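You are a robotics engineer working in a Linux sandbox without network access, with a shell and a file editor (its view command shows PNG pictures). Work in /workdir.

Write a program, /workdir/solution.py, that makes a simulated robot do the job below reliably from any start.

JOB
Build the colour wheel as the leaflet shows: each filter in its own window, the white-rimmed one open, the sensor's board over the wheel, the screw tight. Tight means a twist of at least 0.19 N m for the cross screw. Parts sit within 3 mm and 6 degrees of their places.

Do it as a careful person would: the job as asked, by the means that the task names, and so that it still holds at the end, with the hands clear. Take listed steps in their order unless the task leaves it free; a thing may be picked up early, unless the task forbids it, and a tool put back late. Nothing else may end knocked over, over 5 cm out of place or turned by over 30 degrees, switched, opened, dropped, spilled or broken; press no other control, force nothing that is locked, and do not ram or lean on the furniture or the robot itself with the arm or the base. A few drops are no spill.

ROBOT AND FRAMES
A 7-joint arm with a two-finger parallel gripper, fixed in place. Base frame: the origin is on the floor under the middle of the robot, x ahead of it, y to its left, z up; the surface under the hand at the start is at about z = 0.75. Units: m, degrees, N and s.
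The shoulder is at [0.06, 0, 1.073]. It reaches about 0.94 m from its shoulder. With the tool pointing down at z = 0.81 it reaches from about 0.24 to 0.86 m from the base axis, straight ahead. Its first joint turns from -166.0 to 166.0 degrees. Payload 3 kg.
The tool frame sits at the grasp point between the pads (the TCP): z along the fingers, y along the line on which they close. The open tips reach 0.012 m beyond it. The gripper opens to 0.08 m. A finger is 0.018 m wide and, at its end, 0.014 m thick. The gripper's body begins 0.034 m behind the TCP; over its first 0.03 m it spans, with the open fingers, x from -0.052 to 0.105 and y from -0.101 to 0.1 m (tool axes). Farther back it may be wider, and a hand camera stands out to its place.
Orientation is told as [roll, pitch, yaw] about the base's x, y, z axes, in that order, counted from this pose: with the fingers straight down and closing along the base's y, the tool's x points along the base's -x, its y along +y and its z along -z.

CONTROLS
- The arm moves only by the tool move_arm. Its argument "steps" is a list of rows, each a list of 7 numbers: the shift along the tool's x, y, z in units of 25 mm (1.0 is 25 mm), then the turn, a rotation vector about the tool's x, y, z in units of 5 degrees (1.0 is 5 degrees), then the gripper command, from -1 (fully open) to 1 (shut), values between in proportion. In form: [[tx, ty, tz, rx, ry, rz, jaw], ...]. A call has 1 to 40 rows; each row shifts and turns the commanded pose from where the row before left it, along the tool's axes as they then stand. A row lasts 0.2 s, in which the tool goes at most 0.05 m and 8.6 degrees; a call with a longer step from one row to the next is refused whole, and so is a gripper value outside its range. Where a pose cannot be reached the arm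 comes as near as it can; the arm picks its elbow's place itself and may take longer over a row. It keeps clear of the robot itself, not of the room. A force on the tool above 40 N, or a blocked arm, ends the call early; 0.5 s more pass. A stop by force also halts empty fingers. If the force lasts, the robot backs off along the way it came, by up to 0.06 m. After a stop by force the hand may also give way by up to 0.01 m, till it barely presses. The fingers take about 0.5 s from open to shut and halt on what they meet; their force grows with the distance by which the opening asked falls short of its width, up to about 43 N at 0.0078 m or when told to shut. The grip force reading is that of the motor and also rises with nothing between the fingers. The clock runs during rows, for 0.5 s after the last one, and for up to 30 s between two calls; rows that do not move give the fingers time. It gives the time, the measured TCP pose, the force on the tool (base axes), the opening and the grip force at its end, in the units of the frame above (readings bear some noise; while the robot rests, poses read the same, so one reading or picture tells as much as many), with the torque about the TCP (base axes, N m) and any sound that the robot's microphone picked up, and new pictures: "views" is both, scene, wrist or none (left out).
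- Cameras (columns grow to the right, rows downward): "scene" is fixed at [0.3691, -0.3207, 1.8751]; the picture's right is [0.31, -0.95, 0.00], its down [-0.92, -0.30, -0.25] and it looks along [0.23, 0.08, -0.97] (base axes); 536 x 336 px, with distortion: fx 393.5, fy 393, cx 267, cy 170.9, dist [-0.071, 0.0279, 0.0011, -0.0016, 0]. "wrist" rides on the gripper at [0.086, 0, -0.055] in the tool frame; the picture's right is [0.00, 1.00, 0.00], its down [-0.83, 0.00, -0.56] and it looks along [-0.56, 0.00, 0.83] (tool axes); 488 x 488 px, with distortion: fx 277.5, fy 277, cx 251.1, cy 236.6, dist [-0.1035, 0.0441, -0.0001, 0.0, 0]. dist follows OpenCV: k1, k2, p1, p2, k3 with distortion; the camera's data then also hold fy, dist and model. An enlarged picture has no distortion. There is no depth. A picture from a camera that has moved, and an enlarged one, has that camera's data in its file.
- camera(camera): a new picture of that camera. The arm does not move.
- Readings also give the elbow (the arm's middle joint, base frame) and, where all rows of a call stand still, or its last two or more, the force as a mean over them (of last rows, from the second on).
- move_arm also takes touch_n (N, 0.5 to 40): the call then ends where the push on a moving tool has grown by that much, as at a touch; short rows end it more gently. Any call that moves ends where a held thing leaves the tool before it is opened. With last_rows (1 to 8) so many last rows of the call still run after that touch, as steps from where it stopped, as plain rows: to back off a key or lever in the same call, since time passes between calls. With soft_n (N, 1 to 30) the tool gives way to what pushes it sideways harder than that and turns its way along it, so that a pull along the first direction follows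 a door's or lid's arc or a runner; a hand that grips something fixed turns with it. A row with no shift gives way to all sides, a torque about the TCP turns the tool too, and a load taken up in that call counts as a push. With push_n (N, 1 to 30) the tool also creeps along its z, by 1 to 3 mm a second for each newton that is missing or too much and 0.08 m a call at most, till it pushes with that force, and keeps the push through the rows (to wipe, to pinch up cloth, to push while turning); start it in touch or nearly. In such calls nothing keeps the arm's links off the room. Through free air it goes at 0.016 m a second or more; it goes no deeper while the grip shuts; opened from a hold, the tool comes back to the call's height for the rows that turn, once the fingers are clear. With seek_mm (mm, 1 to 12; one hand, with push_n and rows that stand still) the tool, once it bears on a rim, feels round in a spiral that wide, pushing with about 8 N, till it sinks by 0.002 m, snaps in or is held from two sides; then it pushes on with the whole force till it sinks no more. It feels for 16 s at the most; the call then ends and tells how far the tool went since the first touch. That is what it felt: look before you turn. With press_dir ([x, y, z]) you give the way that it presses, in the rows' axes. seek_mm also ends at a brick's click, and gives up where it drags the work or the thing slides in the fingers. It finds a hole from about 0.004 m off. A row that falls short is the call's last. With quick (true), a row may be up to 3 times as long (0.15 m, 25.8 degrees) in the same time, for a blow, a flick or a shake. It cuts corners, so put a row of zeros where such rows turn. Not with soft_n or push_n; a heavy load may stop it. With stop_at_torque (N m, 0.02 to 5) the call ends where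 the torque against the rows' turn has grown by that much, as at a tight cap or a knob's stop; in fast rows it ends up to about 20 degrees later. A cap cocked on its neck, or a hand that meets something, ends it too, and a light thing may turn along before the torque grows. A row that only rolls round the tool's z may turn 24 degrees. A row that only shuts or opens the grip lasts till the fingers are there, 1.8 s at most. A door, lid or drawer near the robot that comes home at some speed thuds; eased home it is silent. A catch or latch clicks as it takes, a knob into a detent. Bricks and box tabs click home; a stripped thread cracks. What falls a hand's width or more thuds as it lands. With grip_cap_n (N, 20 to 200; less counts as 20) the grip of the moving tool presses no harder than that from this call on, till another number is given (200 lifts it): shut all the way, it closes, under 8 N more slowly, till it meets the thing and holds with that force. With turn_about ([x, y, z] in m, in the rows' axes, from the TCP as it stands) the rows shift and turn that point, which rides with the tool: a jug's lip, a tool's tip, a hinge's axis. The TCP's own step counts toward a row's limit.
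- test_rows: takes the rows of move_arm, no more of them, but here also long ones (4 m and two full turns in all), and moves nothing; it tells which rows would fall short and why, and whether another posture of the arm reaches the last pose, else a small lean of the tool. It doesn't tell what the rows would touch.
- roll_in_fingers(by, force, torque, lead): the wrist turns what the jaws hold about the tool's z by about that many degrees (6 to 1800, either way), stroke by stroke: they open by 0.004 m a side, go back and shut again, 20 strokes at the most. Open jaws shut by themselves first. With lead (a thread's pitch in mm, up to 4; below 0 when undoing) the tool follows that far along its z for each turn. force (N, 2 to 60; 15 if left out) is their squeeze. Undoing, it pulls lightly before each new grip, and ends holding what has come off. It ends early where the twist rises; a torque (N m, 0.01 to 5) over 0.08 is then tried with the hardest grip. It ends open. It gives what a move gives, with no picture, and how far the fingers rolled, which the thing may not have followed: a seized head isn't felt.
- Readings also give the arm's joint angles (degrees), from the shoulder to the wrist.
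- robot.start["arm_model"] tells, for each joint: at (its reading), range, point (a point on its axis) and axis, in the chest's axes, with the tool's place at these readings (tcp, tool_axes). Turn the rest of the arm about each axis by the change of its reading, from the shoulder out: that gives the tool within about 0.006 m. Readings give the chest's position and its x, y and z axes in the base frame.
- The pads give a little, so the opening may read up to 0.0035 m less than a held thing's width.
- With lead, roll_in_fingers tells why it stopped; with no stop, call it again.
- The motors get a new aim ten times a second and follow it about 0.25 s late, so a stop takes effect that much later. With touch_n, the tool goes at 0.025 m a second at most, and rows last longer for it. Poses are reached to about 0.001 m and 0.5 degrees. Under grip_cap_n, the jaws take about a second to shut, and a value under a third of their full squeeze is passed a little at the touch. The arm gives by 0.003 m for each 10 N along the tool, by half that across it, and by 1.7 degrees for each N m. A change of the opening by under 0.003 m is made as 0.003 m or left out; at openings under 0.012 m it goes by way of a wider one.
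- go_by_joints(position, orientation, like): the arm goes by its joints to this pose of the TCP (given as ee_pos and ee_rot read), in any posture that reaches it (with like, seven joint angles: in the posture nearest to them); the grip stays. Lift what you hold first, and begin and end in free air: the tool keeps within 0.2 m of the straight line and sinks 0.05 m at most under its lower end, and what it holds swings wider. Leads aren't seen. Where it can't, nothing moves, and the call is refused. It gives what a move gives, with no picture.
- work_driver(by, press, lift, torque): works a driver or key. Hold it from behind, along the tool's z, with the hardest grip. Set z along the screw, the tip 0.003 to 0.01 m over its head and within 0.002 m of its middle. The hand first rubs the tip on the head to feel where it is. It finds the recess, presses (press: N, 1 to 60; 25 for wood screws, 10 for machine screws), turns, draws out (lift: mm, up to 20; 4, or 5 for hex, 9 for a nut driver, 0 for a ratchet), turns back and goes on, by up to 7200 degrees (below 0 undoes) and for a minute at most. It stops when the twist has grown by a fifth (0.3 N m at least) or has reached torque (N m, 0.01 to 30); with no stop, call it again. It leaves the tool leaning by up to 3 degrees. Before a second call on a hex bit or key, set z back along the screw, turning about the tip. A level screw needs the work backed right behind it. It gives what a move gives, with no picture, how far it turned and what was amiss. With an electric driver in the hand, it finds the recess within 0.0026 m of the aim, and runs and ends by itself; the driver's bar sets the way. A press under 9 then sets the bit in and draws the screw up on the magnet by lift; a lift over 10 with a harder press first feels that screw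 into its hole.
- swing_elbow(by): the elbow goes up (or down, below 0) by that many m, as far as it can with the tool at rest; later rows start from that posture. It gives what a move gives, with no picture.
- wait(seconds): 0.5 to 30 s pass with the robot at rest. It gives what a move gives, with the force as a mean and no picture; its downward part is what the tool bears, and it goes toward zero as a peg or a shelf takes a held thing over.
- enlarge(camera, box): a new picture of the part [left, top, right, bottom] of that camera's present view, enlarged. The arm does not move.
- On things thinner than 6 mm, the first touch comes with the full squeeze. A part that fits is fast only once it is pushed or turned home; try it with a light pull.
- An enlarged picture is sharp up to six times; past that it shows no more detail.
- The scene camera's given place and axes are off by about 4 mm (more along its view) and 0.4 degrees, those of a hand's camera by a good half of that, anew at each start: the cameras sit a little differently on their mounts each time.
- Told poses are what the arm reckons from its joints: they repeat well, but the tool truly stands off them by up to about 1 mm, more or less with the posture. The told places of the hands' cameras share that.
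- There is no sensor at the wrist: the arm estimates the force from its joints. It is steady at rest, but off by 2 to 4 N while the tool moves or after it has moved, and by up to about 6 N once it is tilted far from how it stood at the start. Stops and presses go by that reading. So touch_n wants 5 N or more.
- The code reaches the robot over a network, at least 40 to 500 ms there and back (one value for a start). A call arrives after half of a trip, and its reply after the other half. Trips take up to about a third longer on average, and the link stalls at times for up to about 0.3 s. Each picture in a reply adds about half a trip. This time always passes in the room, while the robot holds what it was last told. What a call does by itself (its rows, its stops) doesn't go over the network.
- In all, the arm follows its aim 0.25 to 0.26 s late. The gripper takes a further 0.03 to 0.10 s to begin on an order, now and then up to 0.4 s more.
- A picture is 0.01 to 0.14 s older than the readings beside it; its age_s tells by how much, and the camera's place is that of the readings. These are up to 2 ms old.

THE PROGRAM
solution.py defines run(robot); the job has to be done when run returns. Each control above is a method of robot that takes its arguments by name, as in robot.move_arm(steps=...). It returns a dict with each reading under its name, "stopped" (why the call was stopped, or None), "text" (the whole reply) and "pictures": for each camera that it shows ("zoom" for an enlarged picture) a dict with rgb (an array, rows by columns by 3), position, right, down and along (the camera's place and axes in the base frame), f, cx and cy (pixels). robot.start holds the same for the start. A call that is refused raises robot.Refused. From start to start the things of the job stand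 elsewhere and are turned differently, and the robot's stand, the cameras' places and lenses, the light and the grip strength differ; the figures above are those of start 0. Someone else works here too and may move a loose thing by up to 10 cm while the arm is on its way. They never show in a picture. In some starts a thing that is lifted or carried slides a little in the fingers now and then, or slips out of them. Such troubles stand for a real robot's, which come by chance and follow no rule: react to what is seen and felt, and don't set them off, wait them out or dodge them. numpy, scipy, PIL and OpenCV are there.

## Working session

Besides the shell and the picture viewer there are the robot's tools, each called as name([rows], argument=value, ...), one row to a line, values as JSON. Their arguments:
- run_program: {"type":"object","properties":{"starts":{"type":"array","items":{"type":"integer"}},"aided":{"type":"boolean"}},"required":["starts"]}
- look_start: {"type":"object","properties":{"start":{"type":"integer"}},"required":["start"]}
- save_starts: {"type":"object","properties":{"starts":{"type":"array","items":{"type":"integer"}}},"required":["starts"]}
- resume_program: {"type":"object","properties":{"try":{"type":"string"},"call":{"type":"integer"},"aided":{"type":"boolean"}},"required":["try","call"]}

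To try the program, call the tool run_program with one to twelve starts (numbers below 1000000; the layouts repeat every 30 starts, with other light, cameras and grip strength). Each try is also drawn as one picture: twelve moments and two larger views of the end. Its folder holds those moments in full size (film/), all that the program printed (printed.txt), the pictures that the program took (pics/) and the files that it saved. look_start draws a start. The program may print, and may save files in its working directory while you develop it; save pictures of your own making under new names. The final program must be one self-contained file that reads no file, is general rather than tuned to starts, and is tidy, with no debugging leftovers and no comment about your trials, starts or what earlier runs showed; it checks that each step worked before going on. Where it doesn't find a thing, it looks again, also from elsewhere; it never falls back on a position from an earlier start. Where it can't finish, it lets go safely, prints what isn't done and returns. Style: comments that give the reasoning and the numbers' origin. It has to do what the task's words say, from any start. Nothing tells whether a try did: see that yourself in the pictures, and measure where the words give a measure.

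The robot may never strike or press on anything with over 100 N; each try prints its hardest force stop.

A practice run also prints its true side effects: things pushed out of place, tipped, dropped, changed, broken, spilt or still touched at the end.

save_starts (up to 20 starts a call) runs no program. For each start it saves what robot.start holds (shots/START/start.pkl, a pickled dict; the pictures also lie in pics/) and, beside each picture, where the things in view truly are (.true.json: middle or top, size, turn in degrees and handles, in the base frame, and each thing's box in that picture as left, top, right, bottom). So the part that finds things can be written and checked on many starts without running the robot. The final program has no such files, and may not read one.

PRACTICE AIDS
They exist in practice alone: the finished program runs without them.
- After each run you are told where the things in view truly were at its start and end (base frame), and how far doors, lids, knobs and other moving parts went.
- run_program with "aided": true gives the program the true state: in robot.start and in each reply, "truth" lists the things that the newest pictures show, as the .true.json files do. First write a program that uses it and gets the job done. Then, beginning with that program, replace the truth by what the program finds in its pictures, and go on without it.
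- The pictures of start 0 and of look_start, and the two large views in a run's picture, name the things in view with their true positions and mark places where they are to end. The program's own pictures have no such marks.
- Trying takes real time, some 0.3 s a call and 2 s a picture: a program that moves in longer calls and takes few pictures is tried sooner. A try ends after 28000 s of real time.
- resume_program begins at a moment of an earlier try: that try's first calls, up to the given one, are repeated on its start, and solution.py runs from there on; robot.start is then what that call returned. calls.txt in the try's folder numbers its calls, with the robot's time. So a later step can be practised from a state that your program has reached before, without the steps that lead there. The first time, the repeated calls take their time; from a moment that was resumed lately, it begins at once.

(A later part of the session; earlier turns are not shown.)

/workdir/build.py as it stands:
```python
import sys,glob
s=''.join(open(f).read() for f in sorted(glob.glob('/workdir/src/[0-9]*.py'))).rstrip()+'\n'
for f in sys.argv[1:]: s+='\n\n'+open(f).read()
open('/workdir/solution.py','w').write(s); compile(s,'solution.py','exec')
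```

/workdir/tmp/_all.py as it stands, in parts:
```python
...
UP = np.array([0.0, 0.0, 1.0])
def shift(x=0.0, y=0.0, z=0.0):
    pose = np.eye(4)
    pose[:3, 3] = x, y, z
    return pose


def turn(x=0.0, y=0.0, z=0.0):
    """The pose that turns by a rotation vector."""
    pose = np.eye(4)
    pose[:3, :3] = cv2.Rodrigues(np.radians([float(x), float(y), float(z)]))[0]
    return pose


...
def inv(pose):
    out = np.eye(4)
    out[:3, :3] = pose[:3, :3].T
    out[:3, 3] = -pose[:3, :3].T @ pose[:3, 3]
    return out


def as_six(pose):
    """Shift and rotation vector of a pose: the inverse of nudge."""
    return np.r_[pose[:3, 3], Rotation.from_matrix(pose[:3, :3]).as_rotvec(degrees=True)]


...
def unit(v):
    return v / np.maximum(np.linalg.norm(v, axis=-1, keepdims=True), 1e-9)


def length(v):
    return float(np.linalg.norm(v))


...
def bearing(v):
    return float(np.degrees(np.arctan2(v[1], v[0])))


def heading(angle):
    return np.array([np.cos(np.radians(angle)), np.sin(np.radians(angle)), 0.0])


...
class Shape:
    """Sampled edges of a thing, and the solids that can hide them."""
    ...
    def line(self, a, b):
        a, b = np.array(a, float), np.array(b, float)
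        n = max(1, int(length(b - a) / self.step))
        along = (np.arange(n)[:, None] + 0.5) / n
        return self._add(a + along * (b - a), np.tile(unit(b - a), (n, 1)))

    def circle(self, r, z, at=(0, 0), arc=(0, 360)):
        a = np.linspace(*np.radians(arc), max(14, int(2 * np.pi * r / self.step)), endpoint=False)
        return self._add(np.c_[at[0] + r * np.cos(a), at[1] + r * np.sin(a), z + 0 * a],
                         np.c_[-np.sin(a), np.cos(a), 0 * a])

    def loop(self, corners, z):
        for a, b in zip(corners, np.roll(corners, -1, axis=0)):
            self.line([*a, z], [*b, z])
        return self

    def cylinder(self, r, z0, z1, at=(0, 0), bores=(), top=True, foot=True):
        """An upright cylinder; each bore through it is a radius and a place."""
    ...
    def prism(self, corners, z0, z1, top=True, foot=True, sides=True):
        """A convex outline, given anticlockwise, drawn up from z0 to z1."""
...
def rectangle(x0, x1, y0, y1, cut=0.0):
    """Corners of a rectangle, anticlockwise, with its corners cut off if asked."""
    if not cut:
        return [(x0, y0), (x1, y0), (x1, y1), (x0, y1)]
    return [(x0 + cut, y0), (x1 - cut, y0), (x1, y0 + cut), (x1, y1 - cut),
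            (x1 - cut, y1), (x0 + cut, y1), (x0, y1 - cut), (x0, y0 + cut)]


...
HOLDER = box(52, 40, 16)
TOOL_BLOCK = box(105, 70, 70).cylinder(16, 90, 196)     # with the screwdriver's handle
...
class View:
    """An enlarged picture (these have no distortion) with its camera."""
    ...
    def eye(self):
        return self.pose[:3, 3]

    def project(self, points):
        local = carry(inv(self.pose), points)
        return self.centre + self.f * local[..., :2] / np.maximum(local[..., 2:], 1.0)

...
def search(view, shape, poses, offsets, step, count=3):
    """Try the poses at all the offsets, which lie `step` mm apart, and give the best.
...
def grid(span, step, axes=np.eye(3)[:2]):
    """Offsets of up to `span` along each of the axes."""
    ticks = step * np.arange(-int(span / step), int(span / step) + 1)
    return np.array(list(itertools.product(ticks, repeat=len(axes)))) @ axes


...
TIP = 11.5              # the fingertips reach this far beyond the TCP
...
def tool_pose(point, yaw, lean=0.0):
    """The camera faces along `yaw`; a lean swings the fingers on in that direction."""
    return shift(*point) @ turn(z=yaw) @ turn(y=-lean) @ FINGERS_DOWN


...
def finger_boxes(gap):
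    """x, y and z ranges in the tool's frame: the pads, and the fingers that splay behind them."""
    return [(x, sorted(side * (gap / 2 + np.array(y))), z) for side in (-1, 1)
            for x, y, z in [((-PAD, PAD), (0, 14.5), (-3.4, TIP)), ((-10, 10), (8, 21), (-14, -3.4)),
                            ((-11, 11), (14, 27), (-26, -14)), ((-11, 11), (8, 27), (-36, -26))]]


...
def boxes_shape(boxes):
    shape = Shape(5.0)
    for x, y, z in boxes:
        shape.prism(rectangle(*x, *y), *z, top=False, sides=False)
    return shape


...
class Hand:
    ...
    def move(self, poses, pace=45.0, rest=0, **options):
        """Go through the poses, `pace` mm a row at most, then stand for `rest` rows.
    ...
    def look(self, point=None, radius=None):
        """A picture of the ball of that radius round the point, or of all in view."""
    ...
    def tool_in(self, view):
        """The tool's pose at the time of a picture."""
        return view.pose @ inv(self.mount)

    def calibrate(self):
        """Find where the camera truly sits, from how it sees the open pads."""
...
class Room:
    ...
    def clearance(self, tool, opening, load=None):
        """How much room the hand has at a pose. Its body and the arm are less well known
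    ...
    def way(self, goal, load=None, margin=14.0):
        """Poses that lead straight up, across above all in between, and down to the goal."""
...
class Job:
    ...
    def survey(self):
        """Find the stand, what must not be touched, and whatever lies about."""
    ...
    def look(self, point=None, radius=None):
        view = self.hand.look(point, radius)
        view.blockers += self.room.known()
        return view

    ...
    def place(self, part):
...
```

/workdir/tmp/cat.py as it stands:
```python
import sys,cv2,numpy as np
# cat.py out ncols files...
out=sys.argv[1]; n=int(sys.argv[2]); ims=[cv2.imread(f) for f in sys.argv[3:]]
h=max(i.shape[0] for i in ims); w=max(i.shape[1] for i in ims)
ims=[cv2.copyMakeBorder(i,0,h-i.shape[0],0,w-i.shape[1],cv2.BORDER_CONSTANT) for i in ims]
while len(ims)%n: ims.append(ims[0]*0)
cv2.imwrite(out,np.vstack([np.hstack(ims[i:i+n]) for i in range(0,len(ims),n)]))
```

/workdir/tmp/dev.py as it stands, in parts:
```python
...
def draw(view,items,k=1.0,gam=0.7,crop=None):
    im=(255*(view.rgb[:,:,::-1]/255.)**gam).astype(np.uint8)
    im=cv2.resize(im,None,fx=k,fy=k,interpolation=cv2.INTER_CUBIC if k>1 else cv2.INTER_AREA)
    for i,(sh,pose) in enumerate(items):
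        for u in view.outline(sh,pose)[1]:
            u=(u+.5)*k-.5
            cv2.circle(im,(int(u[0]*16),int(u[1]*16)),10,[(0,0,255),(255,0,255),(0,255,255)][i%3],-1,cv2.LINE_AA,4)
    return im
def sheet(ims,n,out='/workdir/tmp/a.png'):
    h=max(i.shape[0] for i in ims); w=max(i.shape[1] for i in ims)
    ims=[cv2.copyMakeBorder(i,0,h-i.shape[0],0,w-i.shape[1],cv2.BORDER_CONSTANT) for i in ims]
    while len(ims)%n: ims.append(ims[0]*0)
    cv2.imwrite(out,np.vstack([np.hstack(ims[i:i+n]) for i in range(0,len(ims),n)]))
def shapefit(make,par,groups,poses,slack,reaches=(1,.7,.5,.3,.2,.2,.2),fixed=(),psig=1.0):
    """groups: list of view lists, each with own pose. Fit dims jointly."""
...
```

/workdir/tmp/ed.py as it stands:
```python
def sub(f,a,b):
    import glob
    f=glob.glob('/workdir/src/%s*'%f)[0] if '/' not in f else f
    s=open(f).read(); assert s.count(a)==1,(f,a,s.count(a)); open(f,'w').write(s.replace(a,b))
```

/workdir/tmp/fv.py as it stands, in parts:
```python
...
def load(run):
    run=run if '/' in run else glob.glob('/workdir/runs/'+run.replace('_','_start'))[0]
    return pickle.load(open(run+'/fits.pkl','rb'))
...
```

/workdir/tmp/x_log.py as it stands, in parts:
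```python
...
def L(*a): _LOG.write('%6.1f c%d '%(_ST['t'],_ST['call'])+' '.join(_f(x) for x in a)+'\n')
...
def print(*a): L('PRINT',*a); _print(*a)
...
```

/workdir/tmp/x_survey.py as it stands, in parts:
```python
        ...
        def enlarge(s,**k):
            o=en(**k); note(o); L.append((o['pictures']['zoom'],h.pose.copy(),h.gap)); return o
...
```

```bash
cd /workdir && for s in 1 0; do grep -E "STAND z|TOUCH|FREE|REDO|STILL|DIRECT" runs/011_start$s/log.txt | cut -d' ' -f3- | sed -E 's/^.*c[0-9]+ //' | tr '\n' ' ' | sed 's/STAND/\nSTAND/g'; echo; sed -n '/direct_grip cross/,$p' runs/011_start$s/log.txt | cut -c1-420; done; cd tmp; cp a.png b.png; python3 cat.py a.png 4 $(ls ../runs/011_start1/pics/*zoom.png | tail -8 | head -3) $(ls ../runs/011_start0/pics/*zoom.png | tail -1)
```

```text
STAND z (370.8 -513.6 792.1) tilt in tool (0.4 1.5 0.0) 
STAND z (371.4 -513.5 791.7) tilt in tool (3.8 0.3 0.0) TOUCH 14.43 806.50 (-0.5 -0.4 0.5) FREE (-1.2 -0.2 -1.5) REDO (9.9 0.9 1.8) REDO (-4.1 -0.1 -1.2) REDO (-3.1 -0.1 1.8) REDO (-2.1 1.9 1.8) STILL (-1.1 2.9 0.8) STILL (-1.1 2.9 0.8) STILL (-1.1 2.9 0.8) DIRECT (-0.1 0.9 1.8) DIRECT (-0.1 1.9 0.8) DIRECT (-0.1 1.9 1.8) DIRECT (-0.1 1.9 0.8) 
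STAND z (371.1 -513.9 792.9) tilt in tool (2.5 0.1 -0.0) 
STAND z (371.4 -513.6 792.8) tilt in tool (3.1 -1.0 0.0) TOUCH 13.93 806.50 (-0.6 0.6 0.4) FREE (-0.9 0.4 -0.3) REDO (2.9 0.9 2.8) REDO (-2.1 -1.1 0.8) REDO (-1.1 -0.1 -2.2) REDO (-0.1 -1.1 -5.2) STILL (-0.1 -1.1 -5.2) STILL (-0.1 -1.1 -5.2) STILL (-0.1 -1.1 -5.2) DIRECT (0.9 -4.1 6.8) DIRECT (0.9 -4.1 6.8) DIRECT (0.9 6.9 -2.2) DIRECT (1.9 -3.1 -6.2) 
STAND z (371.9 -513.9 792.9) tilt in tool (4.6 -0.4 -0.0) 
STAND z (371.7 -513.7 793.7) tilt in tool (7.0 1.6 -0.0) TOUCH 13.41 806.40 (-0.1 -1.1 0.3) FREE (0.2 -0.6 -1.5) REDO (2.9 -4.1 1.8) REDO (-2.1 2.9 3.8) REDO (0.9 -5.1 -3.2) REDO (1.9 4.9 -0.2) STILL (1.9 4.9 -1.2) STILL (1.9 4.9 -1.2) STILL (1.9 4.9 -1.2) DIRECT (-0.1 -5.1 -0.2) DIRECT (-0.1 -5.1 0.8) DIRECT (-3.1 1.9 -1.2) DIRECT (-3.1 2.9 -1.2) 
 158.8 c88 direct_grip cross screw [220.42 -660.21 748.19 0.00 0.00 -0.00] -> [220.42 -660.21 771.69 76.07 163.14 0.00]
 164.2 c89     move 19  (220.2 -658.7 784.6) (-0.2 -0.1 -50.2) F (-0.3 -1.5 0.1) gap 19.9 
 164.2 c90   fit#19 pick SCREW.shape 0.75 [222.71 -660.99 746.68 0.00 0.00 0.00]
 166.1 c91     move 5 {'touch_n': 10} (222.3 -659.0 770.2) (-0.2 -0.1 -50.2) F (0.1 -0.5 -0.3) gap 19.9 
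 167.3 c92     move 2  (222.4 -659.0 770.1) (-0.2 -0.1 -50.2) F (0.0 -0.4 -0.3) gap 9.5 
 168.3 c93     move 2  (222.3 -659.4 781.8) (-0.2 0.0 -50.2) F (0.0 -0.5 -0.2) gap 9.5 
 168.3 c94   fit#20 measure_held SCREW.shape 0.85 [223.10 -660.83 758.77 -1.20 0.76 0.06]
 168.3 c94 measure_held cross screw -> None [0.62 0.05 -22.83 -1.33 0.24 50.20] gap 9.50
 172.5 c95     move 16  (368.3 -512.5 868.3) (1.3 0.5 -15.9) F (0.2 0.5 -0.7) gap 9.5 
 172.5 c96   fit#21 measure_held SCREW.shape 0.80 [369.51 -513.22 845.29 0.07 0.13 34.35]
 172.5 c96 measure_held cross screw -> None [1.01 -0.01 -23.11 -1.35 0.37 50.20] gap 9.50
 172.5 c97   fit#22 measure_base STAND 0.63 [368.38 -513.19 749.33 -0.19 -0.34 -135.78]
 174.0 c98     move 2  (367.2 -511.3 863.6) (0.8 0.3 -15.8) F (0.6 0.0 0.3) gap 9.5 
 175.4 c99     move 4 {'touch_n': 10} (367.3 -511.1 857.5) (0.8 0.3 -15.9) F (-0.2 -0.5 1.1) gap 9.5 
 176.6 c100     move 3 {'touch_n': 10} (367.5 -511.7 857.1) (0.8 0.3 -15.9) F (0.5 -0.5 0.2) gap 9.5 
 177.8 c101     move 3 {'touch_n': 10} (367.5 -511.7 857.0) (0.8 0.3 -15.9) F (0.5 -0.4 0.2) gap 9.5 
 178.9 c102     move 3 {'touch_n': 10} (367.5 -511.7 857.0) (0.8 0.3 -15.9) F (0.5 -0.4 0.2) gap 9.5 
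 178.9 c102 steer [367.43 -512.88 856.94 -25.02 -178.21 -1.65] -> None miss [-0.21 -0.07 0.24 0.24 0.12 -0.08]
 180.5 c103     move 5 {'touch_n': 8} (367.0 -511.8 853.2) (0.8 0.3 -15.9) F (0.1 -0.8 0.4) gap 9.5 
 180.5 c103 place cross screw -> -0.54
 208.5 c105     roll 0 {'by': 1800, 'torque': 0.25, 'lead': 1.0} (366.6 -511.9 850.2) (1.4 0.0 -16.0) F (-1.5 -0.5 0.3) gap 0.0 fingers rolled: 360.0 | strokes: 3 | stopped: the grip shut on nothing
 208.5 c106 ['stopped', 'text', 'time', 'ee_pos', 'ee_rot', 'contact_force', 'mean force', 'ft_torque', 'finger_gap', 'gripper_force', 'joint angles', 'elbow', 'chest position', 'chest axes', 'fingers rolled', 'strokes', 'pictures']
 210.8 c107     roll 0 {'by': 1800, 'torque': 0.25, 'lead': 1.0} (366.6 -511.9 850.2) (1.4 0.0 -16.0) F (-1.4 -0.5 0.3) gap 0.0 fingers rolled: 0.0 | strokes: 0 | stopped: the jaws are shut, and hold nothing
 213.0 c109     roll 0 {'by': 1800, 'torque': 0.25, 'lead': 1.0} (366.6 -511.9 850.2) (1.4 0.0 -16.0) F (-1.5 -0.5 0.3) gap 0.0 fingers rolled: 0.0 | strokes: 0 | stopped: the jaws are shut, and hold nothing
 215.2 c111     roll 0 {'by': 1800, 'torque': 0.25, 'lead': 1.0} (366.6 -511.9 850.2) (1.4 0.0 -16.0) F (-1.5 -0.5 0.3) gap 0.0 fingers rolled: 0.0 | strokes: 0 | stopped: the jaws are shut, and hold nothing
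 217.4 c113     roll 0 {'by': 1800, 'torque': 0.25, 'lead': 1.0} (366.6 -511.9 850.2) (1.4 0.0 -16.0) F (-1.5 -0.5 0.3) gap 0.0 fingers rolled: 0.0 | strokes: 0 | stopped: the jaws are shut, and hold nothing
 218.7 c115     move 2  (366.6 -511.9 850.2) (1.4 0.0 -16.0) F (-1.4 -0.5 0.3) gap 21.1 
 219.9 c116     move 3  (366.3 -511.8 869.1) (1.4 0.0 -16.0) F (-2.3 0.3 -1.2) gap 21.1 
 219.9 c117 END cpu 11.47

STAND z (625.4 -201.6 793.3) tilt in tool (0.6 0.9 0.0) 
STAND z (625.7 -201.4 793.0) tilt in tool (2.6 0.7 -0.0) TOUCH 14.45 807.75 (2.0 -0.3 2.5) FREE (1.0 0.5 1.5) REDO (-1.5 -5.0 -2.4) REDO (5.5 0.0 1.6) REDO (-6.5 6.0 6.6) REDO (-0.5 -1.0 -5.4) STILL (0.5 -1.0 -5.4) STILL (0.5 0.0 -5.4) STILL (0.5 -1.0 -5.4) DIRECT (4.5 -2.0 -4.4) DIRECT (4.5 -2.0 5.6) DIRECT (4.5 -2.0 5.6) DIRECT (-4.5 -5.0 -3.4) 
STAND z (625.6 -202.3 792.9) tilt in tool (1.7 3.0 0.0) 
STAND z (625.7 -201.8 792.8) tilt in tool (1.7 2.4 0.0) TOUCH 14.66 807.65 (-0.9 1.0 3.1) FREE (0.5 0.9 1.0) REDO (2.5 2.0 -1.4) REDO (-7.5 -1.0 -2.4) REDO (2.5 -3.0 -0.4) REDO (-3.5 -3.0 -1.4) STILL (-3.5 -3.0 -2.4) STILL (-3.5 -3.0 -2.4) STILL (-3.5 -3.0 -2.4) DIRECT (6.5 7.0 -2.4) DIRECT (-0.5 6.0 7.6) DIRECT (2.5 -4.0 -2.4) DIRECT (2.5 -4.0 -2.4) 
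STAND z (626.0 -202.1 793.4) tilt in tool (-0.2 2.5 -0.0) 
STAND z (625.9 -201.6 793.2) tilt in tool (-0.5 2.6 -0.0) TOUCH 14.59 807.85 (0.8 0.2 1.1) FREE (1.4 1.2 0.9) REDO (-2.5 3.0 1.6) REDO (4.5 -3.0 6.6) REDO (-3.5 -2.0 -3.4) REDO (0.5 1.0 0.6) STILL (0.5 1.0 0.6) STILL (0.5 1.0 0.6) STILL (0.5 1.0 0.6) DIRECT (4.5 -1.0 -1.4) DIRECT (-0.5 -1.0 -2.4) DIRECT (-0.5 -1.0 -2.4) DIRECT (-0.5 -1.0 -2.4) 
 145.5 c83 direct_grip cross screw [477.71 -208.37 748.42 0.00 0.00 0.00] -> [477.71 -208.37 771.92 31.26 -177.27 -0.00]
 150.7 c84     move 19  (477.1 -206.9 784.0) (0.2 -0.2 20.0) F (1.0 1.1 2.2) gap 20.2 
 150.7 c85   fit#17 pick SCREW.shape 0.86 [479.49 -207.90 747.47 0.00 0.00 -0.00]
 152.6 c86     move 5 {'touch_n': 10} (479.4 -206.6 770.7) (0.2 -0.2 20.0) F (0.9 2.1 1.4) gap 20.2 
 153.8 c87     move 2  (479.4 -206.6 770.8) (0.2 -0.2 20.0) F (1.0 1.9 2.0) gap 9.3 
 154.8 c88     move 2  (479.0 -206.4 782.2) (0.3 -0.2 20.0) F (1.2 0.5 0.4) gap 9.3 
 154.8 c89   fit#18 measure_held SCREW.shape 0.76 [479.37 -208.11 759.13 -1.84 -0.50 -0.00]
 154.8 c89 measure_held cross screw -> None [-0.26 -0.47 -23.07 -2.13 0.02 -20.00] gap 9.30
 158.6 c90     move 14  (624.2 -200.9 869.1) (2.0 -0.4 29.7) F (0.7 0.3 1.1) gap 9.0 
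 158.6 c91   fit#19 measure_held SCREW.shape 0.86 [624.47 -201.24 845.83 1.90 0.15 9.74]
 158.6 c91 measure_held cross screw -> None [0.04 0.04 -23.37 -0.07 -0.34 -19.99] gap 9.00
 158.6 c92   fit#20 measure_base STAND 0.87 [625.42 -201.94 748.42 -0.23 -0.12 -90.03]
 160.0 c93     move 2  (625.0 -200.4 862.0) (0.1 0.4 30.2) F (1.7 0.0 1.6) gap 9.0 
 161.4 c94     move 4 {'touch_n': 10} (625.1 -200.4 856.0) (0.1 0.4 30.2) F (0.1 -0.2 0.9) gap 9.0 
 162.6 c95     move 3 {'touch_n': 10} (625.1 -200.5 856.1) (0.1 0.4 30.2) F (-0.1 -0.2 0.6) gap 9.0 
 163.7 c96     move 3 {'touch_n': 10} (625.1 -200.5 856.1) (0.1 0.4 30.2) F (0.1 -0.4 0.6) gap 9.0 
 164.9 c97     move 3 {'touch_n': 10} (625.1 -200.4 856.1) (0.1 0.4 30.2) F (0.2 -0.5 0.5) gap 9.0 
 164.9 c97 steer [625.68 -201.56 856.28 46.41 -173.43 0.24] -> None miss [0.10 -0.22 0.14 -0.13 -0.10 -0.24]
 166.5 c98     move 5 {'touch_n': 8} (625.5 -199.9 852.7) (0.0 0.4 30.2) F (0.7 0.3 2.5) gap 9.0 
 166.5 c98 place cross screw -> -0.03
 225.1 c100     roll 0 {'by': 1800, 'torque': 0.25, 'lead': 1.0} (625.2 -200.7 848.3) (-0.3 -0.2 -151.7) F (1.3 1.2 0.7) gap 16.6 fingers rolled: 1080.0 | strokes: 7
 225.1 c101 ['stopped', 'text', 'time', 'ee_pos', 'ee_rot', 'contact_force', 'mean force', 'ft_torque', 'finger_gap', 'gripper_force', 'joint angles', 'elbow', 'chest position', 'chest axes', 'fingers rolled', 'strokes', 'pictures']
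 291.9 c102     roll 0 {'by': 1800, 'torque': 0.25, 'lead': 1.0} (625.2 -199.8 845.0) (-0.3 0.4 -153.9) F (0.3 0.3 1.6) gap 16.6 fingers rolled: 1080.0 | strokes: 7
 331.7 c104     roll 0 {'by': 1800, 'torque': 0.25, 'lead': 1.0} (625.0 -200.1 845.0) (0.6 0.0 -5.5) F (1.0 1.5 2.5) gap 17.3 fingers rolled: 194.0 | strokes: 5 | stopped: it turns too hard, or the strokes slip, at about 0.17 N m
 333.3 c106     move 2  (625.0 -200.1 845.0) (0.6 0.0 -5.5) F (0.8 1.6 2.4) gap 21.4 
 334.5 c107     move 3  (625.2 -200.1 863.7) (0.6 0.0 -5.5) F (1.2 0.1 2.6) gap 21.4 
 334.5 c108 END cpu 10.99
```

View /workdir/tmp/a.png

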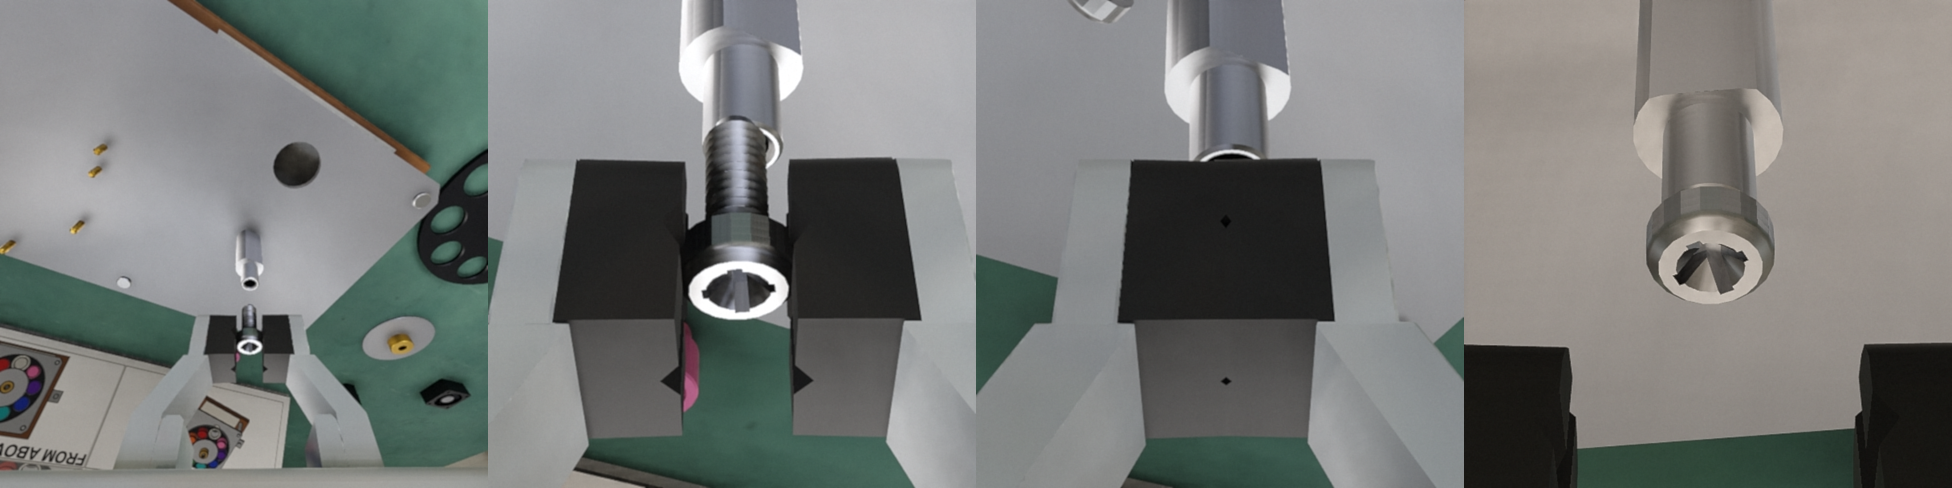

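```bash
cd /workdir/tmp && tail -5 ../runs/011_start0/calls.txt | cut -c1-150; cat > x_exp.py <<'E'
def run(robot):
    L(str(list(robot.start)), str(list(robot.start['pictures'])))
    import pickle
    try:
        st=pickle.load(open('/workdir/shots/0/start.pkl','rb')); L('can read')
    except Exception as e: L('cannot',str(e))
    def mv(rows,**k):
        o=robot.move_arm(steps=rows,**k); L('   T',np.array(o['ft_torque'])*100,o['gripper_force']); return o
    Z=[0]*6
    mv([Z+[.55]]*3)
    for depth in (0,1,2,3):
        mv([[0,0,depth/25,0,0,0,.55]]+[Z+[.55]]*2)
        mv([Z+[1]]*4)
        for i in range(4): mv([[0,0,0,0,0,.6,1]]*3+[Z+[1]]*2)
        mv([Z+[.55]]*3)
        mv([[0,0,0,0,0,-1.8,.55]]*4+[Z+[.55]]*2)
    robot.roll_in_fingers(by=200,torque=0.4,force=60,lead=1.0)
    mv([Z+[.4]]*2+[[0,0,-2,0,0,0,.4]]*6)
    for rot in ([0,-90,0],[90,0,90]):
        try:
            o=robot.go_by_joints(position=[0.45,-0.3,1.55],orientation=rot)
        except robot.Refused as e: L(str(e)); continue
        robot.wait(seconds=1)
        sc=robot.camera(camera='scene')['pictures']['scene']; v=View(sc,np.eye(4)); u=v.project(1000*np.array(o['ee_pos']))
        robot.enlarge(camera='scene',box=[float(x) for x in (*(u-45),*(u+45))])
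E
cd .. && python3 build.py tmp/x_exp.py tmp/x_log.py; grep -n roll runs/011_start0/calls.txt | cut -c1-100
```

```text
104 331.7 s roll_in_fingers
105 331.8 s enlarge
106 333.3 s move_arm
107 334.5 s move_arm
108 334.6 s enlarge
100:100 225.1 s roll_in_fingers
102:102 291.9 s roll_in_fingers
104:104 331.7 s roll_in_fingers
```

resume_program(try="011_start0", call=104)

```text
start 0: the program ran to its end; ended at 407 s after 40 calls; force stops 0; side effects: none; picture: runs/012_start0/film.png
truly, at the start (base frame, m): shaft spacer middle [0.739, -0.058, 0.756], turned -115.0 degrees; wheel disc middle [0.522, 0.006, 0.757], turned -112.0 degrees; red filter middle [0.382, -0.499, 0.758], turned 90.0 degrees; orange filter middle [0.507, -0.37, 0.758], turned 102.0 degrees; yellow filter middle [0.489, -0.427, 0.758], turned 168.0 degrees; green filter middle [0.61, -0.618, 0.758], turned 48.0 degrees; teal filter middle [0.41, -0.389, 0.758], turned 165.0 degrees; blue filter middle [0.768, -0.432, 0.758], turned -92.0 degrees; purple filter middle [0.774, -0.164, 0.758], turned 78.0 degrees; pink filter middle [0.718, -0.536, 0.758], turned 72.0 degrees; retaining disc middle [0.682, 0.2, 0.756], turned 83.0 degrees; home sensor middle [0.819, -0.027, 0.764], turned -92.0 degrees; cooling fan middle [0.778, 0.093, 0.757], turned 92.0 degrees; cross screw middle [0.478, -0.207, 0.759], turned 81.0 degrees
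truly, at the end (base frame, m): shaft spacer middle [0.739, -0.058, 0.756], turned -115.0 degrees; wheel disc middle [0.522, 0.006, 0.757], turned -112.0 degrees; green filter middle [0.61, -0.618, 0.758], turned 48.0 degrees; blue filter middle [0.768, -0.432, 0.758], turned -92.0 degrees; purple filter middle [0.774, -0.164, 0.758], turned 78.0 degrees; pink filter middle [0.718, -0.536, 0.758], turned 72.0 degrees; retaining disc middle [0.682, 0.2, 0.756], turned 83.0 degrees; home sensor middle [0.819, -0.027, 0.764], turned -92.0 degrees; cooling fan middle [0.778, 0.093, 0.757], turned 92.0 degrees
```

```bash
cd /workdir && sed -E 's/^ *[0-9.]+ c[0-9]+ +//' runs/012_start0/log.txt | tr '\n' ' ' | sed 's/move/\n/g; s/roll/\nroll/' | cut -c1-400 | awk '{if (NF<17 && NR>1) print $4,$7,$13,$17,$18; else print}' | tr '\n' ';'; cd tmp; python3 cat.py a.png 2 ../runs/012_start0/pics/*zoom.png
```

```text
['stopped', 'text', 'time', 'ee_pos', 'ee_rot', 'contact_force', 'mean force', 'ft_torque', 'finger_gap', 'gripper_force', 'joint angles', 'elbow', 'chest position', 'chest axes', 'fingers ;'arm_model'] read   ; 3  (625.2 -200.3 845.1) (0.6 0.0 -5.5) F (0.9 1.6 2.3) gap 17.3  T (-26.0 -5.0 26.0) 0.10 ; 3  (625.2 -200.3 845.1) (0.6 0.0 -5.5) F (1.2 1.7 2.3) gap 17.3  T (-24.0 -2.0 28.0) 0.00 ; 4  (625.2 -200.3 845.1) (0.6 0.0 -5.5) F (0.9 1.6 2.4) gap 9.3  T (-28.0 -5.0 27.0) 43.00 ; 5  (625.2 -200.2 845.1) (0.6 0.0 -14.2) F (1.9 1.7 1.4) gap 9.6  T (-13.0 27.0 39.0) 43.10 ; 5  (625.2 -200.2 845.1) (0.6 -0.1 -23.2) F (0.4 0.4 1.0) gap 9.6  T (7.0 -13.0 23.0) 43.30 ; 5  (625.2 -200.1 845.1) (0.5 0.1 -32.4) F (1.6 0.3 1.2) gap 9.6  T (2.0 4.0 20.0) 42.60 ; 5  (625.2 -200.1 845.1) (0.7 0.4 -41.6) F (2.6 0.6 1.6) gap 9.3  T (13.0 -4.0 26.0) 42.90 ; 3  (625.1 -200.1 845.1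) (0.7 0.4 -41.6) F (2.3 0.2 1.4) gap 18.2  T (11.0 -4.0 24.0) 0.10 ; 6  (625.2 -200.3 845.0) (0.8 0.2 -5.6) F (1.2 0.3 1.6) gap 18.2  T (-8.0 9.0 18.0) 0.00 ; 3  (625.3 -200.1 844.0) (0.8 0.2 -5.7) F (1.0 -0.1 1.9) gap 18.2  T (-4.0 6.0 26.0) 0.10 ; 4  (625.3 -200.1 844.0) (0.7 0.2 -5.7) F (0.7 0.1 1.7) gap 9.3  T (-7.0 5.0 28.0) 43.30 ; 5  (625.4 -200.1 844.2) (0.7 0.1 -14.4) F (0.9 0.3 1.3) gap 9.6  T (-5.0 -8.0 16.0) 42.90 ; 5  (625.6 -200.1 844.3) (0.6 0.1 -23.3) F (1.9 0.6 2.4) gap 9.6  T (-10.0 6.0 11.0) 43.20 ; 5  (625.7 -200.2 844.3) (0.6 0.0 -32.3) F (1.2 1.2 2.8) gap 9.6  T (-5.0 -5.0 27.0) 42.50 ; 5  (625.7 -200.3 844.3) (0.7 0.3 -41.6) F (1.3 0.7 1.9) gap 9.6  T (-8.0 21.0 15.0) 42.80 ; 3  (625.6 -200.3 844.3) (0.7 0.3 -41.6) F (1.0 0.7 1.8) gap 18.6  T (-2.0 18.0 15.0) 0.10 ; 6  (625.8 -199.7 844.4) (0.7 0.1 -5.5) F (1.2 0.7 1.2) gap 18.6  T (-23.0 11.0 27.0) 0.10 ; 3  (625.0 -200.0 842.1) (0.7 0.1 -5.6) F (0.9 1.5 1.9) gap 18.6  T (-7.0 6.0 20.0) 0.10 ; 4  (625.0 -200.0 842.1) (0.7 0.1 -5.5) F (0.8 0.9 1.7) gap 9.6  T (-6.0 4.0 21.0) 43.30 ; 5  (624.9 -200.0 842.1) (0.7 0.1 -14.4) F (1.8 1.0 1.7) gap 9.6  T (-15.0 10.0 27.0) 42.70 ; 5  (624.8 -199.8 841.7) (0.6 0.1 -23.4) F (1.3 -0.3 -0.6) gap 9.6  T (0.0 -1.0 12.0) 43.40 ; 5  (624.8 -199.7 841.7) (0.4 0.2 -32.6) F (1.1 0.6 -1.8) gap 9.3  T (4.0 -16.0 12.0) 42.50 ; 5  (625.0 -199.8 841.6) (0.4 0.6 -41.4) F (1.2 1.0 -1.2) gap 9.6  T (-2.0 3.0 24.0) 43.20 ; 3  (625.5 -199.4 842.1) (0.5 0.4 -41.7) F (0.7 0.7 1.2) gap 17.6  T (-16.0 7.0 11.0) 0.10 ; 6  (625.5 -200.4 841.5) (0.6 0.1 -5.5) F (2.6 0.4 1.2) gap 17.6  T (-14.0 16.0 18.0) 0.10 ; 3  (625.5 -200.1 839.3) (0.6 0.1 -5.6) F (2.5 0.3 1.3) gap 17.6  T (7.0 -2.0 20.0) 0.00 ; 4  (625.5 -200.0 839.3) (0.6 0.1 -5.5) F (2.5 0.5 1.2) gap 9.3  T (10.0 -1.0 20.0)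 42.90 ; 5  (625.1 -199.9 839.3) (0.6 0.1 -14.3) F (0.2 0.1 2.1) gap 9.6  T (23.0 27.0 20.0) 42.90 ; 5  (624.7 -199.7 839.1) (0.6 0.1 -23.4) F (0.1 0.4 1.6) gap 9.6  T (0.0 -6.0 15.0) 42.70 ; 5  (624.8 -199.6 839.0) (0.6 0.1 -32.5) F (1.2 -0.1 1.8) gap 9.6  T (-6.0 -1.0 14.0) 42.90 ; 5  (625.0 -199.7 839.0) (0.6 0.1 -41.5) F (0.9 -0.4 1.9) gap 9.6  T (12.0 -11.0 16.0) 43.00 ; 3  (625.0 -199.7 839.0) (0.6 0.1 -41.5) F (0.1 -0.5 1.7) gap 18.6  T (12.0 -16.0 19.0) 0.20 ; 6  (625.2 -199.6 839.1) (0.4 0.1 -5.4) F (2.1 0.6 1.1) gap 18.6  T (-15.0 -13.0 21.0) 0.10 roll 0 {'by': 200, 'torque': 0.4, 'force': 60, 'lead': 1.0} (624.7 -199.7 839.5) (0.7 0.0 -25.4) F (1.1 -0.7 0.4) gap 16.6 fingers rolled: 200.0 | strokes: 3 ; 8  (623.9 -203.4 1139.1) (0.6 -0.1 -25.4) F (1.9 0.2 1.0) gap 23.4  T (10.0 20.0 19.0) 0.10 go_b 0 {'position': [0.45, -0.3, 1.55], 'orientation': [0, -90, 0]} (450.1 -299.7 1550.0) (30.1 -89.7 -30.2) F (1.5 0.0 1.3) gap 23.4  wait 0 {'seconds': 1} (450.2 -299.8 1549.9) (40.3 -89.7 -40.3) F (1.4 -0.1 1.3) gap 23.4  it found no way there; nothing ;0.78    ;
```

View /workdir/tmp/a.png

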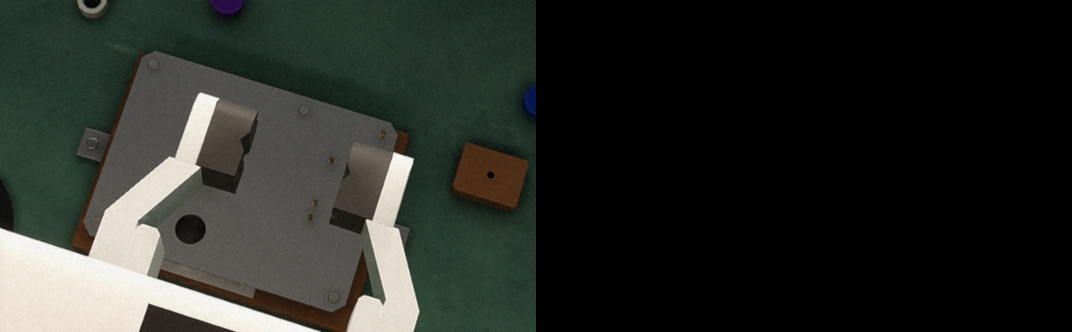

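```bash
cd /workdir/tmp && python3 - <<'E'
from ed import sub
sub('50','TIP = 11.5              # the fingertips reach this far beyond the TCP','TIP = 11.8              # the fingertips reach this far beyond the TCP\nHEEL = -5.7             # and the pads begin here')
sub('50','''(0, 14.5), (-3.4, TIP)), ((-10, 10), (8, 21), (-14, -3.4)),
                            ((-11, 11), (14, 27), (-26, -14)), ((-11, 11), (8, 27), (-36, -26))]]''','''(0, 14.5), (HEEL, TIP)), ((-10, 10), (8, 21), (-16, HEEL)),
                            ((-11, 11), (14, 27), (-28, -16)), ((-11, 11), (8, 27), (-38, -28))]]''')
sub('50','''face the camera."""
    shape = Shape(0.5)''','''face the camera."""
    shape = Shape(0.5)
    end = 9.2       # their corners are rounded, and so seem to end short of the tips''')
sub('50','[(8.9, TIP), (8.9, -3.4), (-8.9, -3.4)]','[(8.9, end), (8.9, HEEL), (-8.9, HEEL)]')
sub('50','shape.line([8.9, outer, TIP], [8.9, outer, -3.4]).line([3, heel, -3.4], [-8.9, heel, -3.4])','shape.line([8.9, outer, end], [8.9, outer, HEEL]).line([3, heel, HEEL], [-8.9, heel, HEEL])')
E
cat > x_exp.py <<'E'
def run(robot):
    import pickle
    job=Job(robot); h=job.hand; h.calibrate(); job.survey(); room=job.room
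    B=dict(room.fixtures); blk=B[TOOL_BLOCK]; hol=B[HOLDER]; V=[]
    def shot(tag,p,r):
        v=h.look(p,r); V.append((tag,v.picture,v.pose,h.tool_in(v),h.gap))
    p=hol[:3,3]; b=bearing(p-h.shoulder)
    for yaw,d in ((0,0),(90,70),(0,80)):
        g=tool_pose(p+heading(b+yaw)*d+UP*(235 if yaw==0 and d else 110),b+yaw)
        if room.clearance(g,80)<10: g=shift(z=120)@g
        h.move(room.way(g),rest=3); shot('holder',p+16*UP,40); shot('holder',p+16*UP,10)
    p=blk[:3,3]; b=bearing(p-h.shoulder)
    for yaw,d,z,lean in ((0,70,215,0),(0,70,190,40),(40,80,190,40),(-30,80,190,40),(0,60,260,10)):
        g=tool_pose(p-heading(b+yaw)*d+UP*z,b+yaw,lean)
        if room.clearance(g,80)<10: continue
        h.move(room.way(g),rest=3); shot('driver',p+125*UP,110); shot('driver',p+180*UP,35); shot('driver',p+90*UP,35)
    pickle.dump((V,blk,hol),open('views.pkl','wb'))
E
cd .. && python3 build.py tmp/x_exp.py tmp/x_log.py; python3 - <<'E'
import json,glob,numpy as np
for s in range(30):
    T={}
    for f in glob.glob(f'/workdir/shots/{s}/pics/*.true.json'):
        d=json.load(open(f))
        for t in (d if isinstance(d,list) else d.get('things',d)): T[t['name']]=t
    for k in ('cross screwdriver','tool block','screw holder'):
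        if k in T: print(s,round(np.hypot(T[k]['centre'][0]-.06,T[k]['centre'][1]),3),T[k] if s<5 else k)
E
```

```text
3 0.736 {'name': 'cross screwdriver', 'centre': [0.792, -0.078, 0.851], 'size': [0.032, 0.028, 0.19], 'yaw': -91.0, 'tilt': 1, 'foot_top_z': [0.756, 0.946], 'box': [249, 10, 259, 38]}
3 0.736 {'name': 'tool block', 'centre': [0.792, -0.08, 0.785], 'size': [0.105, 0.07, 0.07], 'yaw': -91.0, 'tilt': 0, 'foot_top_z': [0.75, 0.82], 'box': [239, 25, 271, 63]}
11 0.707 cross screwdriver
11 0.638 screw holder
17 0.823 cross screwdriver
17 0.722 screw holder
23 0.733 cross screwdriver
23 0.638 screw holder
```

run_program(starts=[1])

```text
start 1: the program ran to its end; ended at 76 s after 51 calls; force stops 0; side effects: none; picture: runs/013_start1/film.png
truly, at the start (base frame, m): shaft spacer middle [0.524, -0.128, 0.756], turned 48.0 degrees; wheel disc middle [0.44, -0.321, 0.757], turned -135.0 degrees; red filter middle [0.017, -0.526, 0.758], turned -106.0 degrees; orange filter middle [0.253, -0.391, 0.758], turned 154.0 degrees; yellow filter middle [0.2, -0.61, 0.758], turned -49.0 degrees; green filter middle [0.0, -0.737, 0.758], turned 172.0 degrees; teal filter middle [0.182, -0.544, 0.758], turned -72.0 degrees; blue filter middle [0.072, -0.705, 0.758], turned 102.0 degrees; purple filter middle [0.123, -0.647, 0.758], turned 154.0 degrees; pink filter middle [0.527, -0.582, 0.758], turned 161.0 degrees; retaining disc middle [0.576, -0.401, 0.756], turned -165.0 degrees; home sensor middle [0.664, -0.47, 0.764], turned 46.0 degrees; cooling fan middle [0.711, -0.341, 0.757], turned -39.0 degrees
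truly, at the end (base frame, m): shaft spacer middle [0.524, -0.128, 0.756], turned 48.0 degrees; wheel disc middle [0.44, -0.321, 0.757], turned -135.0 degrees; red filter middle [0.017, -0.526, 0.758], turned -106.0 degrees; orange filter middle [0.253, -0.391, 0.758], turned 154.0 degrees; yellow filter middle [0.2, -0.61, 0.758], turned -49.0 degrees; green filter middle [0.0, -0.737, 0.758], turned 172.0 degrees; teal filter middle [0.182, -0.544, 0.758], turned -72.0 degrees; blue filter middle [0.072, -0.705, 0.758], turned 102.0 degrees; purple filter middle [0.123, -0.647, 0.758], turned 154.0 degrees; pink filter middle [0.527, -0.582, 0.758], turned 161.0 degrees; retaining disc middle [0.576, -0.401, 0.756], turned -165.0 degrees; home sensor middle [0.664, -0.47, 0.764], turned 46.0 degrees; cooling fan middle [0.711, -0.341, 0.757], turned -39.0 degrees; cross screw middle [0.222, -0.66, 0.759], turned -134.0 degrees; cross screwdriver middle [0.184, -0.796, 0.851], turned -142.0 degrees; tool block middle [0.183, -0.797, 0.785], turned -142.0 degrees
```

```bash
cd /workdir/tmp && cat > v1.py <<'E'
from dev import *
V,blk,hol=pickle.load(open('../runs/013_start1/views.pkl','rb')); print(len(V))
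sheet([cv2.resize(V[i][1]['rgb'][:,:,::-1],None,fx=.7,fy=.7,interpolation=cv2.INTER_AREA) for i in (0,3,5,6,7,8,9,11)],4)
E
python3 v1.py
```

```text
21
```

View /workdir/tmp/a.png

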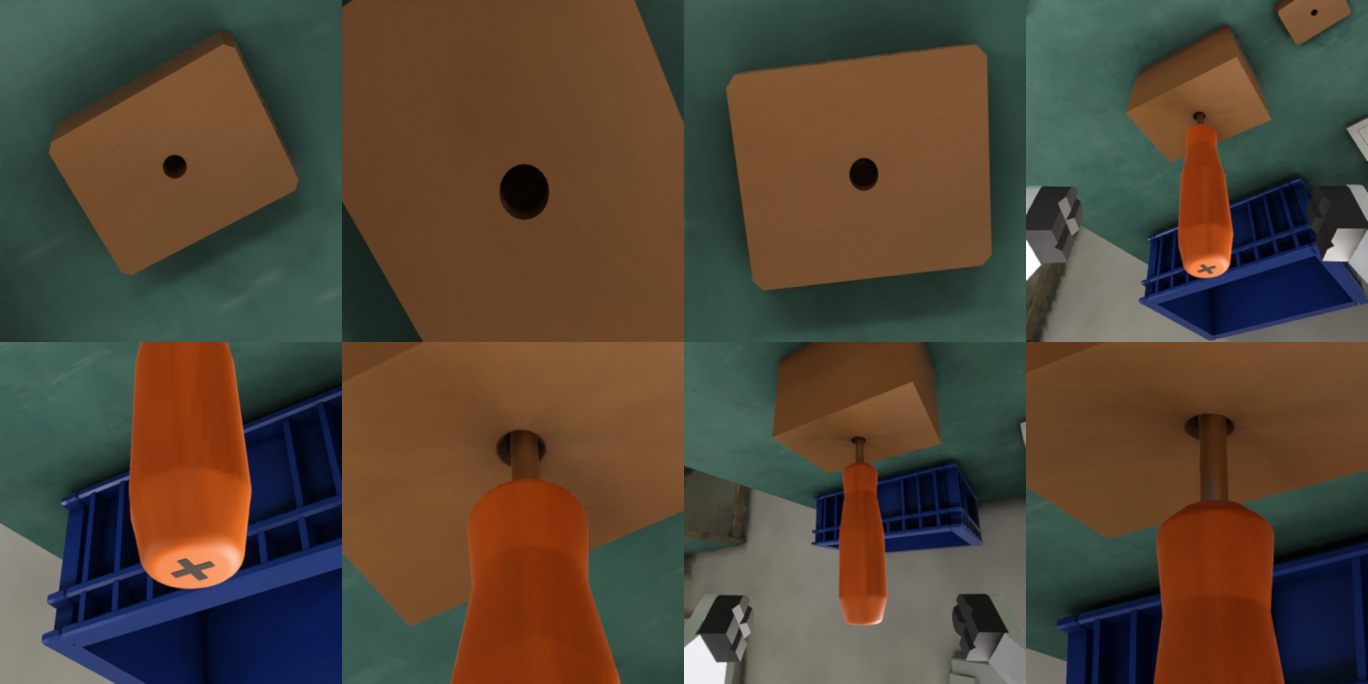

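```bash
cd /workdir/tmp && python3 - <<'E'
from ed import sub
sub('20','''        self.prisms = []
''','''        self.prisms = []
        self.flanks = []        # cones and cylinders, whose outline depends on the viewpoint
''')
sub('20','''    def cylinder(self, r, z0, z1, at=(0, 0), bores=(), top=True, foot=True):
        """An upright cylinder; each bore through it is a radius and a place."""
        self.rounds.append((np.array(at, float), r, bores, z0, z1))
        self.hulls.append(np.array([[*(at + r * heading(a)[:2]), z]
                                    for a in range(0, 360, 20) for z in (z0, z1)]))
        if top:
            self.circle(r, z1, at)
''','''    def cylinder(self, r, z0, z1, at=(0, 0), bores=(), top=True, foot=True, flare=0.0):
        """An upright cylinder, wider at its top by the flare. A bore is a radius and a place."""
        at = np.array(at, float)
        self.rounds.append((at, min(r, r + flare), bores, z0, z1))
        self.flanks.append((at, r, flare / (z1 - z0), z0, z1))
        self.hulls.append(np.array([[*(at + radius * heading(a)[:2]), z] for a in range(0, 360, 20)
                                    for radius, z in ((r, z0), (r + flare, z1))]))
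        if top:
            self.circle(r + flare, z1, at)
''')
sub('20','''        for at, r, _, z0, z1 in self.rounds:
            d = eye[:2] - at
            half = np.degrees(np.arccos(min(1.0, r / max(length(d), 1e-6))))
            n = max(1, int(1.5 * (z1 - z0) / self.step))
            z = z0 + (z1 - z0) * (np.arange(n) + 0.5) / n
            for side in (-half, half):
                xy = at + r * heading(bearing(d) + side)[:2]
                points.append(np.c_[np.tile(xy, (n, 1)), z])
                tangents.append(np.tile(UP, (n, 1)))
''','''        for at, r, slope, z0, z1 in self.flanks:
            d = eye[:2] - at
            cos = (r + slope * (eye[2] - z0)) / max(length(d), 1e-6)
            n = max(1, int(1.5 * (z1 - z0) / self.step))
            up = (z1 - z0) * (np.arange(n)[:, None] + 0.5) / n
            for side in (-1, 1) if abs(cos) < 1 else ():
                out = heading(bearing(d) + side * np.degrees(np.arccos(cos)))
                points.append([*at, z0] + r * out + up * (UP + slope * out))
                tangents.append(np.tile(unit(UP + slope * out), (n, 1)))
''')
E
cat > m_drv.py <<'E'
from dev import *
V,blk,hol=pickle.load(open('../runs/013_start1/views.pkl','rb'))
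def mk(x):
    v=View(x[1],np.eye(4)); v.pose=x[2]; v.blockers=[(boxes_shape(finger_boxes(x[4])+[((-21,21),(-102,102),(-70,-34))]),x[3])]; return v
H=[mk(x) for x in V if x[0]=='holder']; D=[mk(x) for x in V if x[0]=='driver']
def holder(a,b,h,r,c): 
    s=Shape(1.5).prism(rectangle(-a,a,-b,b,c),0,h,sides=False); s.step=.4; return s.circle(r,h)
p,P=shapefit(holder,dict(a=26,b=20,h=16,r=3,c=2),[H],[hol],[3,3,3,.01,.01,5],reaches=(4,3,2,1,1,.7,.5,.4)); print(as_six(P[0]))
ims=[draw(H[3],[(holder(**p),P[0])],.7)]
def block(a,b,h,r): 
    s=Shape(3).prism(rectangle(-a,a,-b,b),0,h); s.step=.6; return s.circle(r,h)
pb,B=shapefit(block,dict(a=52.5,b=35,h=70,r=4.5),[D],[blk],[3,3,3,.01,.01,5],reaches=(5,4,3,2,1,1,.7,.5)); print(as_six(B[0]))
def drv(rs,r0,z0,z0b,r0b,r1,z1,r2,z2,r3,z3,r4,z4,cl,cw):
    s=Shape(1.5).cylinder(rs,64,z0,top=False,foot=False)
    pr=[(r0,z0),(r0b,z0b),(r1,z1),(r2,z2),(r3,z3),(r4,z4)]
    for i,((ra,za),(rb,zb)) in enumerate(zip(pr,pr[1:])): s.cylinder(ra,za,zb,flare=rb-ra,top=i in(0,4),foot=i==0)
    s.step=.5
    return s.loop([(turn(z=a)[:2,:2]@c) for a in (0,90,180,270) for c in [(cl,-cw),(cl,cw),(cw,cw)]],190)
par=dict(rs=2.5,r0=6,z0=89,r0b=9.5,z0b=93,r1=8.5,z1=108,r2=13,z2=135,r3=14.5,z3=172,r4=10,z4=189,cl=4.5,cw=1)
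sh=drv(**par); g=search(D[13],sh,[B[0]@shift(z=6)@turn(z=a) for a in range(0,90,5)],grid(3,.5),.5)[0]
p,P=shapefit(drv,par,[D],[g],[3,3,3,1,1,5],reaches=(3,2,2,1.5,1,1,1,.7,.7,.5,.5),psig=2); print(as_six(inv(B[0])@P[0]))
ims+=[draw(D[i],[(drv(**p),P[0]),(block(**pb),B[0])],.7) for i in (1,3,5,6,7,11,13)]
sheet(ims,4)
E
python3 m_drv.py
```

```text
rms 0.98 share 0.71 a=26.01 b=20.15 h=16.72 r=2.92 c=2.08
[ 271.86 -710.85  749.     -0.01    0.     44.47]
rms 0.92 share 0.65 a=52.52 b=35.07 h=70.55 r=5.33
[ 181.85 -796.89  748.23    0.      0.     37.58]
rms 0.95 share 0.64 rs=2.92 r0=12.06 z0=90.72 r0b=12.41 z0b=91.32 r1=11.09 z1=109.84 r2=14.82 z2=134.40 r3=15.31 z3=175.61 r4=11.51 z4=189.78 cl=3.63 cw=1.21
[ 0.12  0.39  5.8   0.54  0.67 27.02]
```

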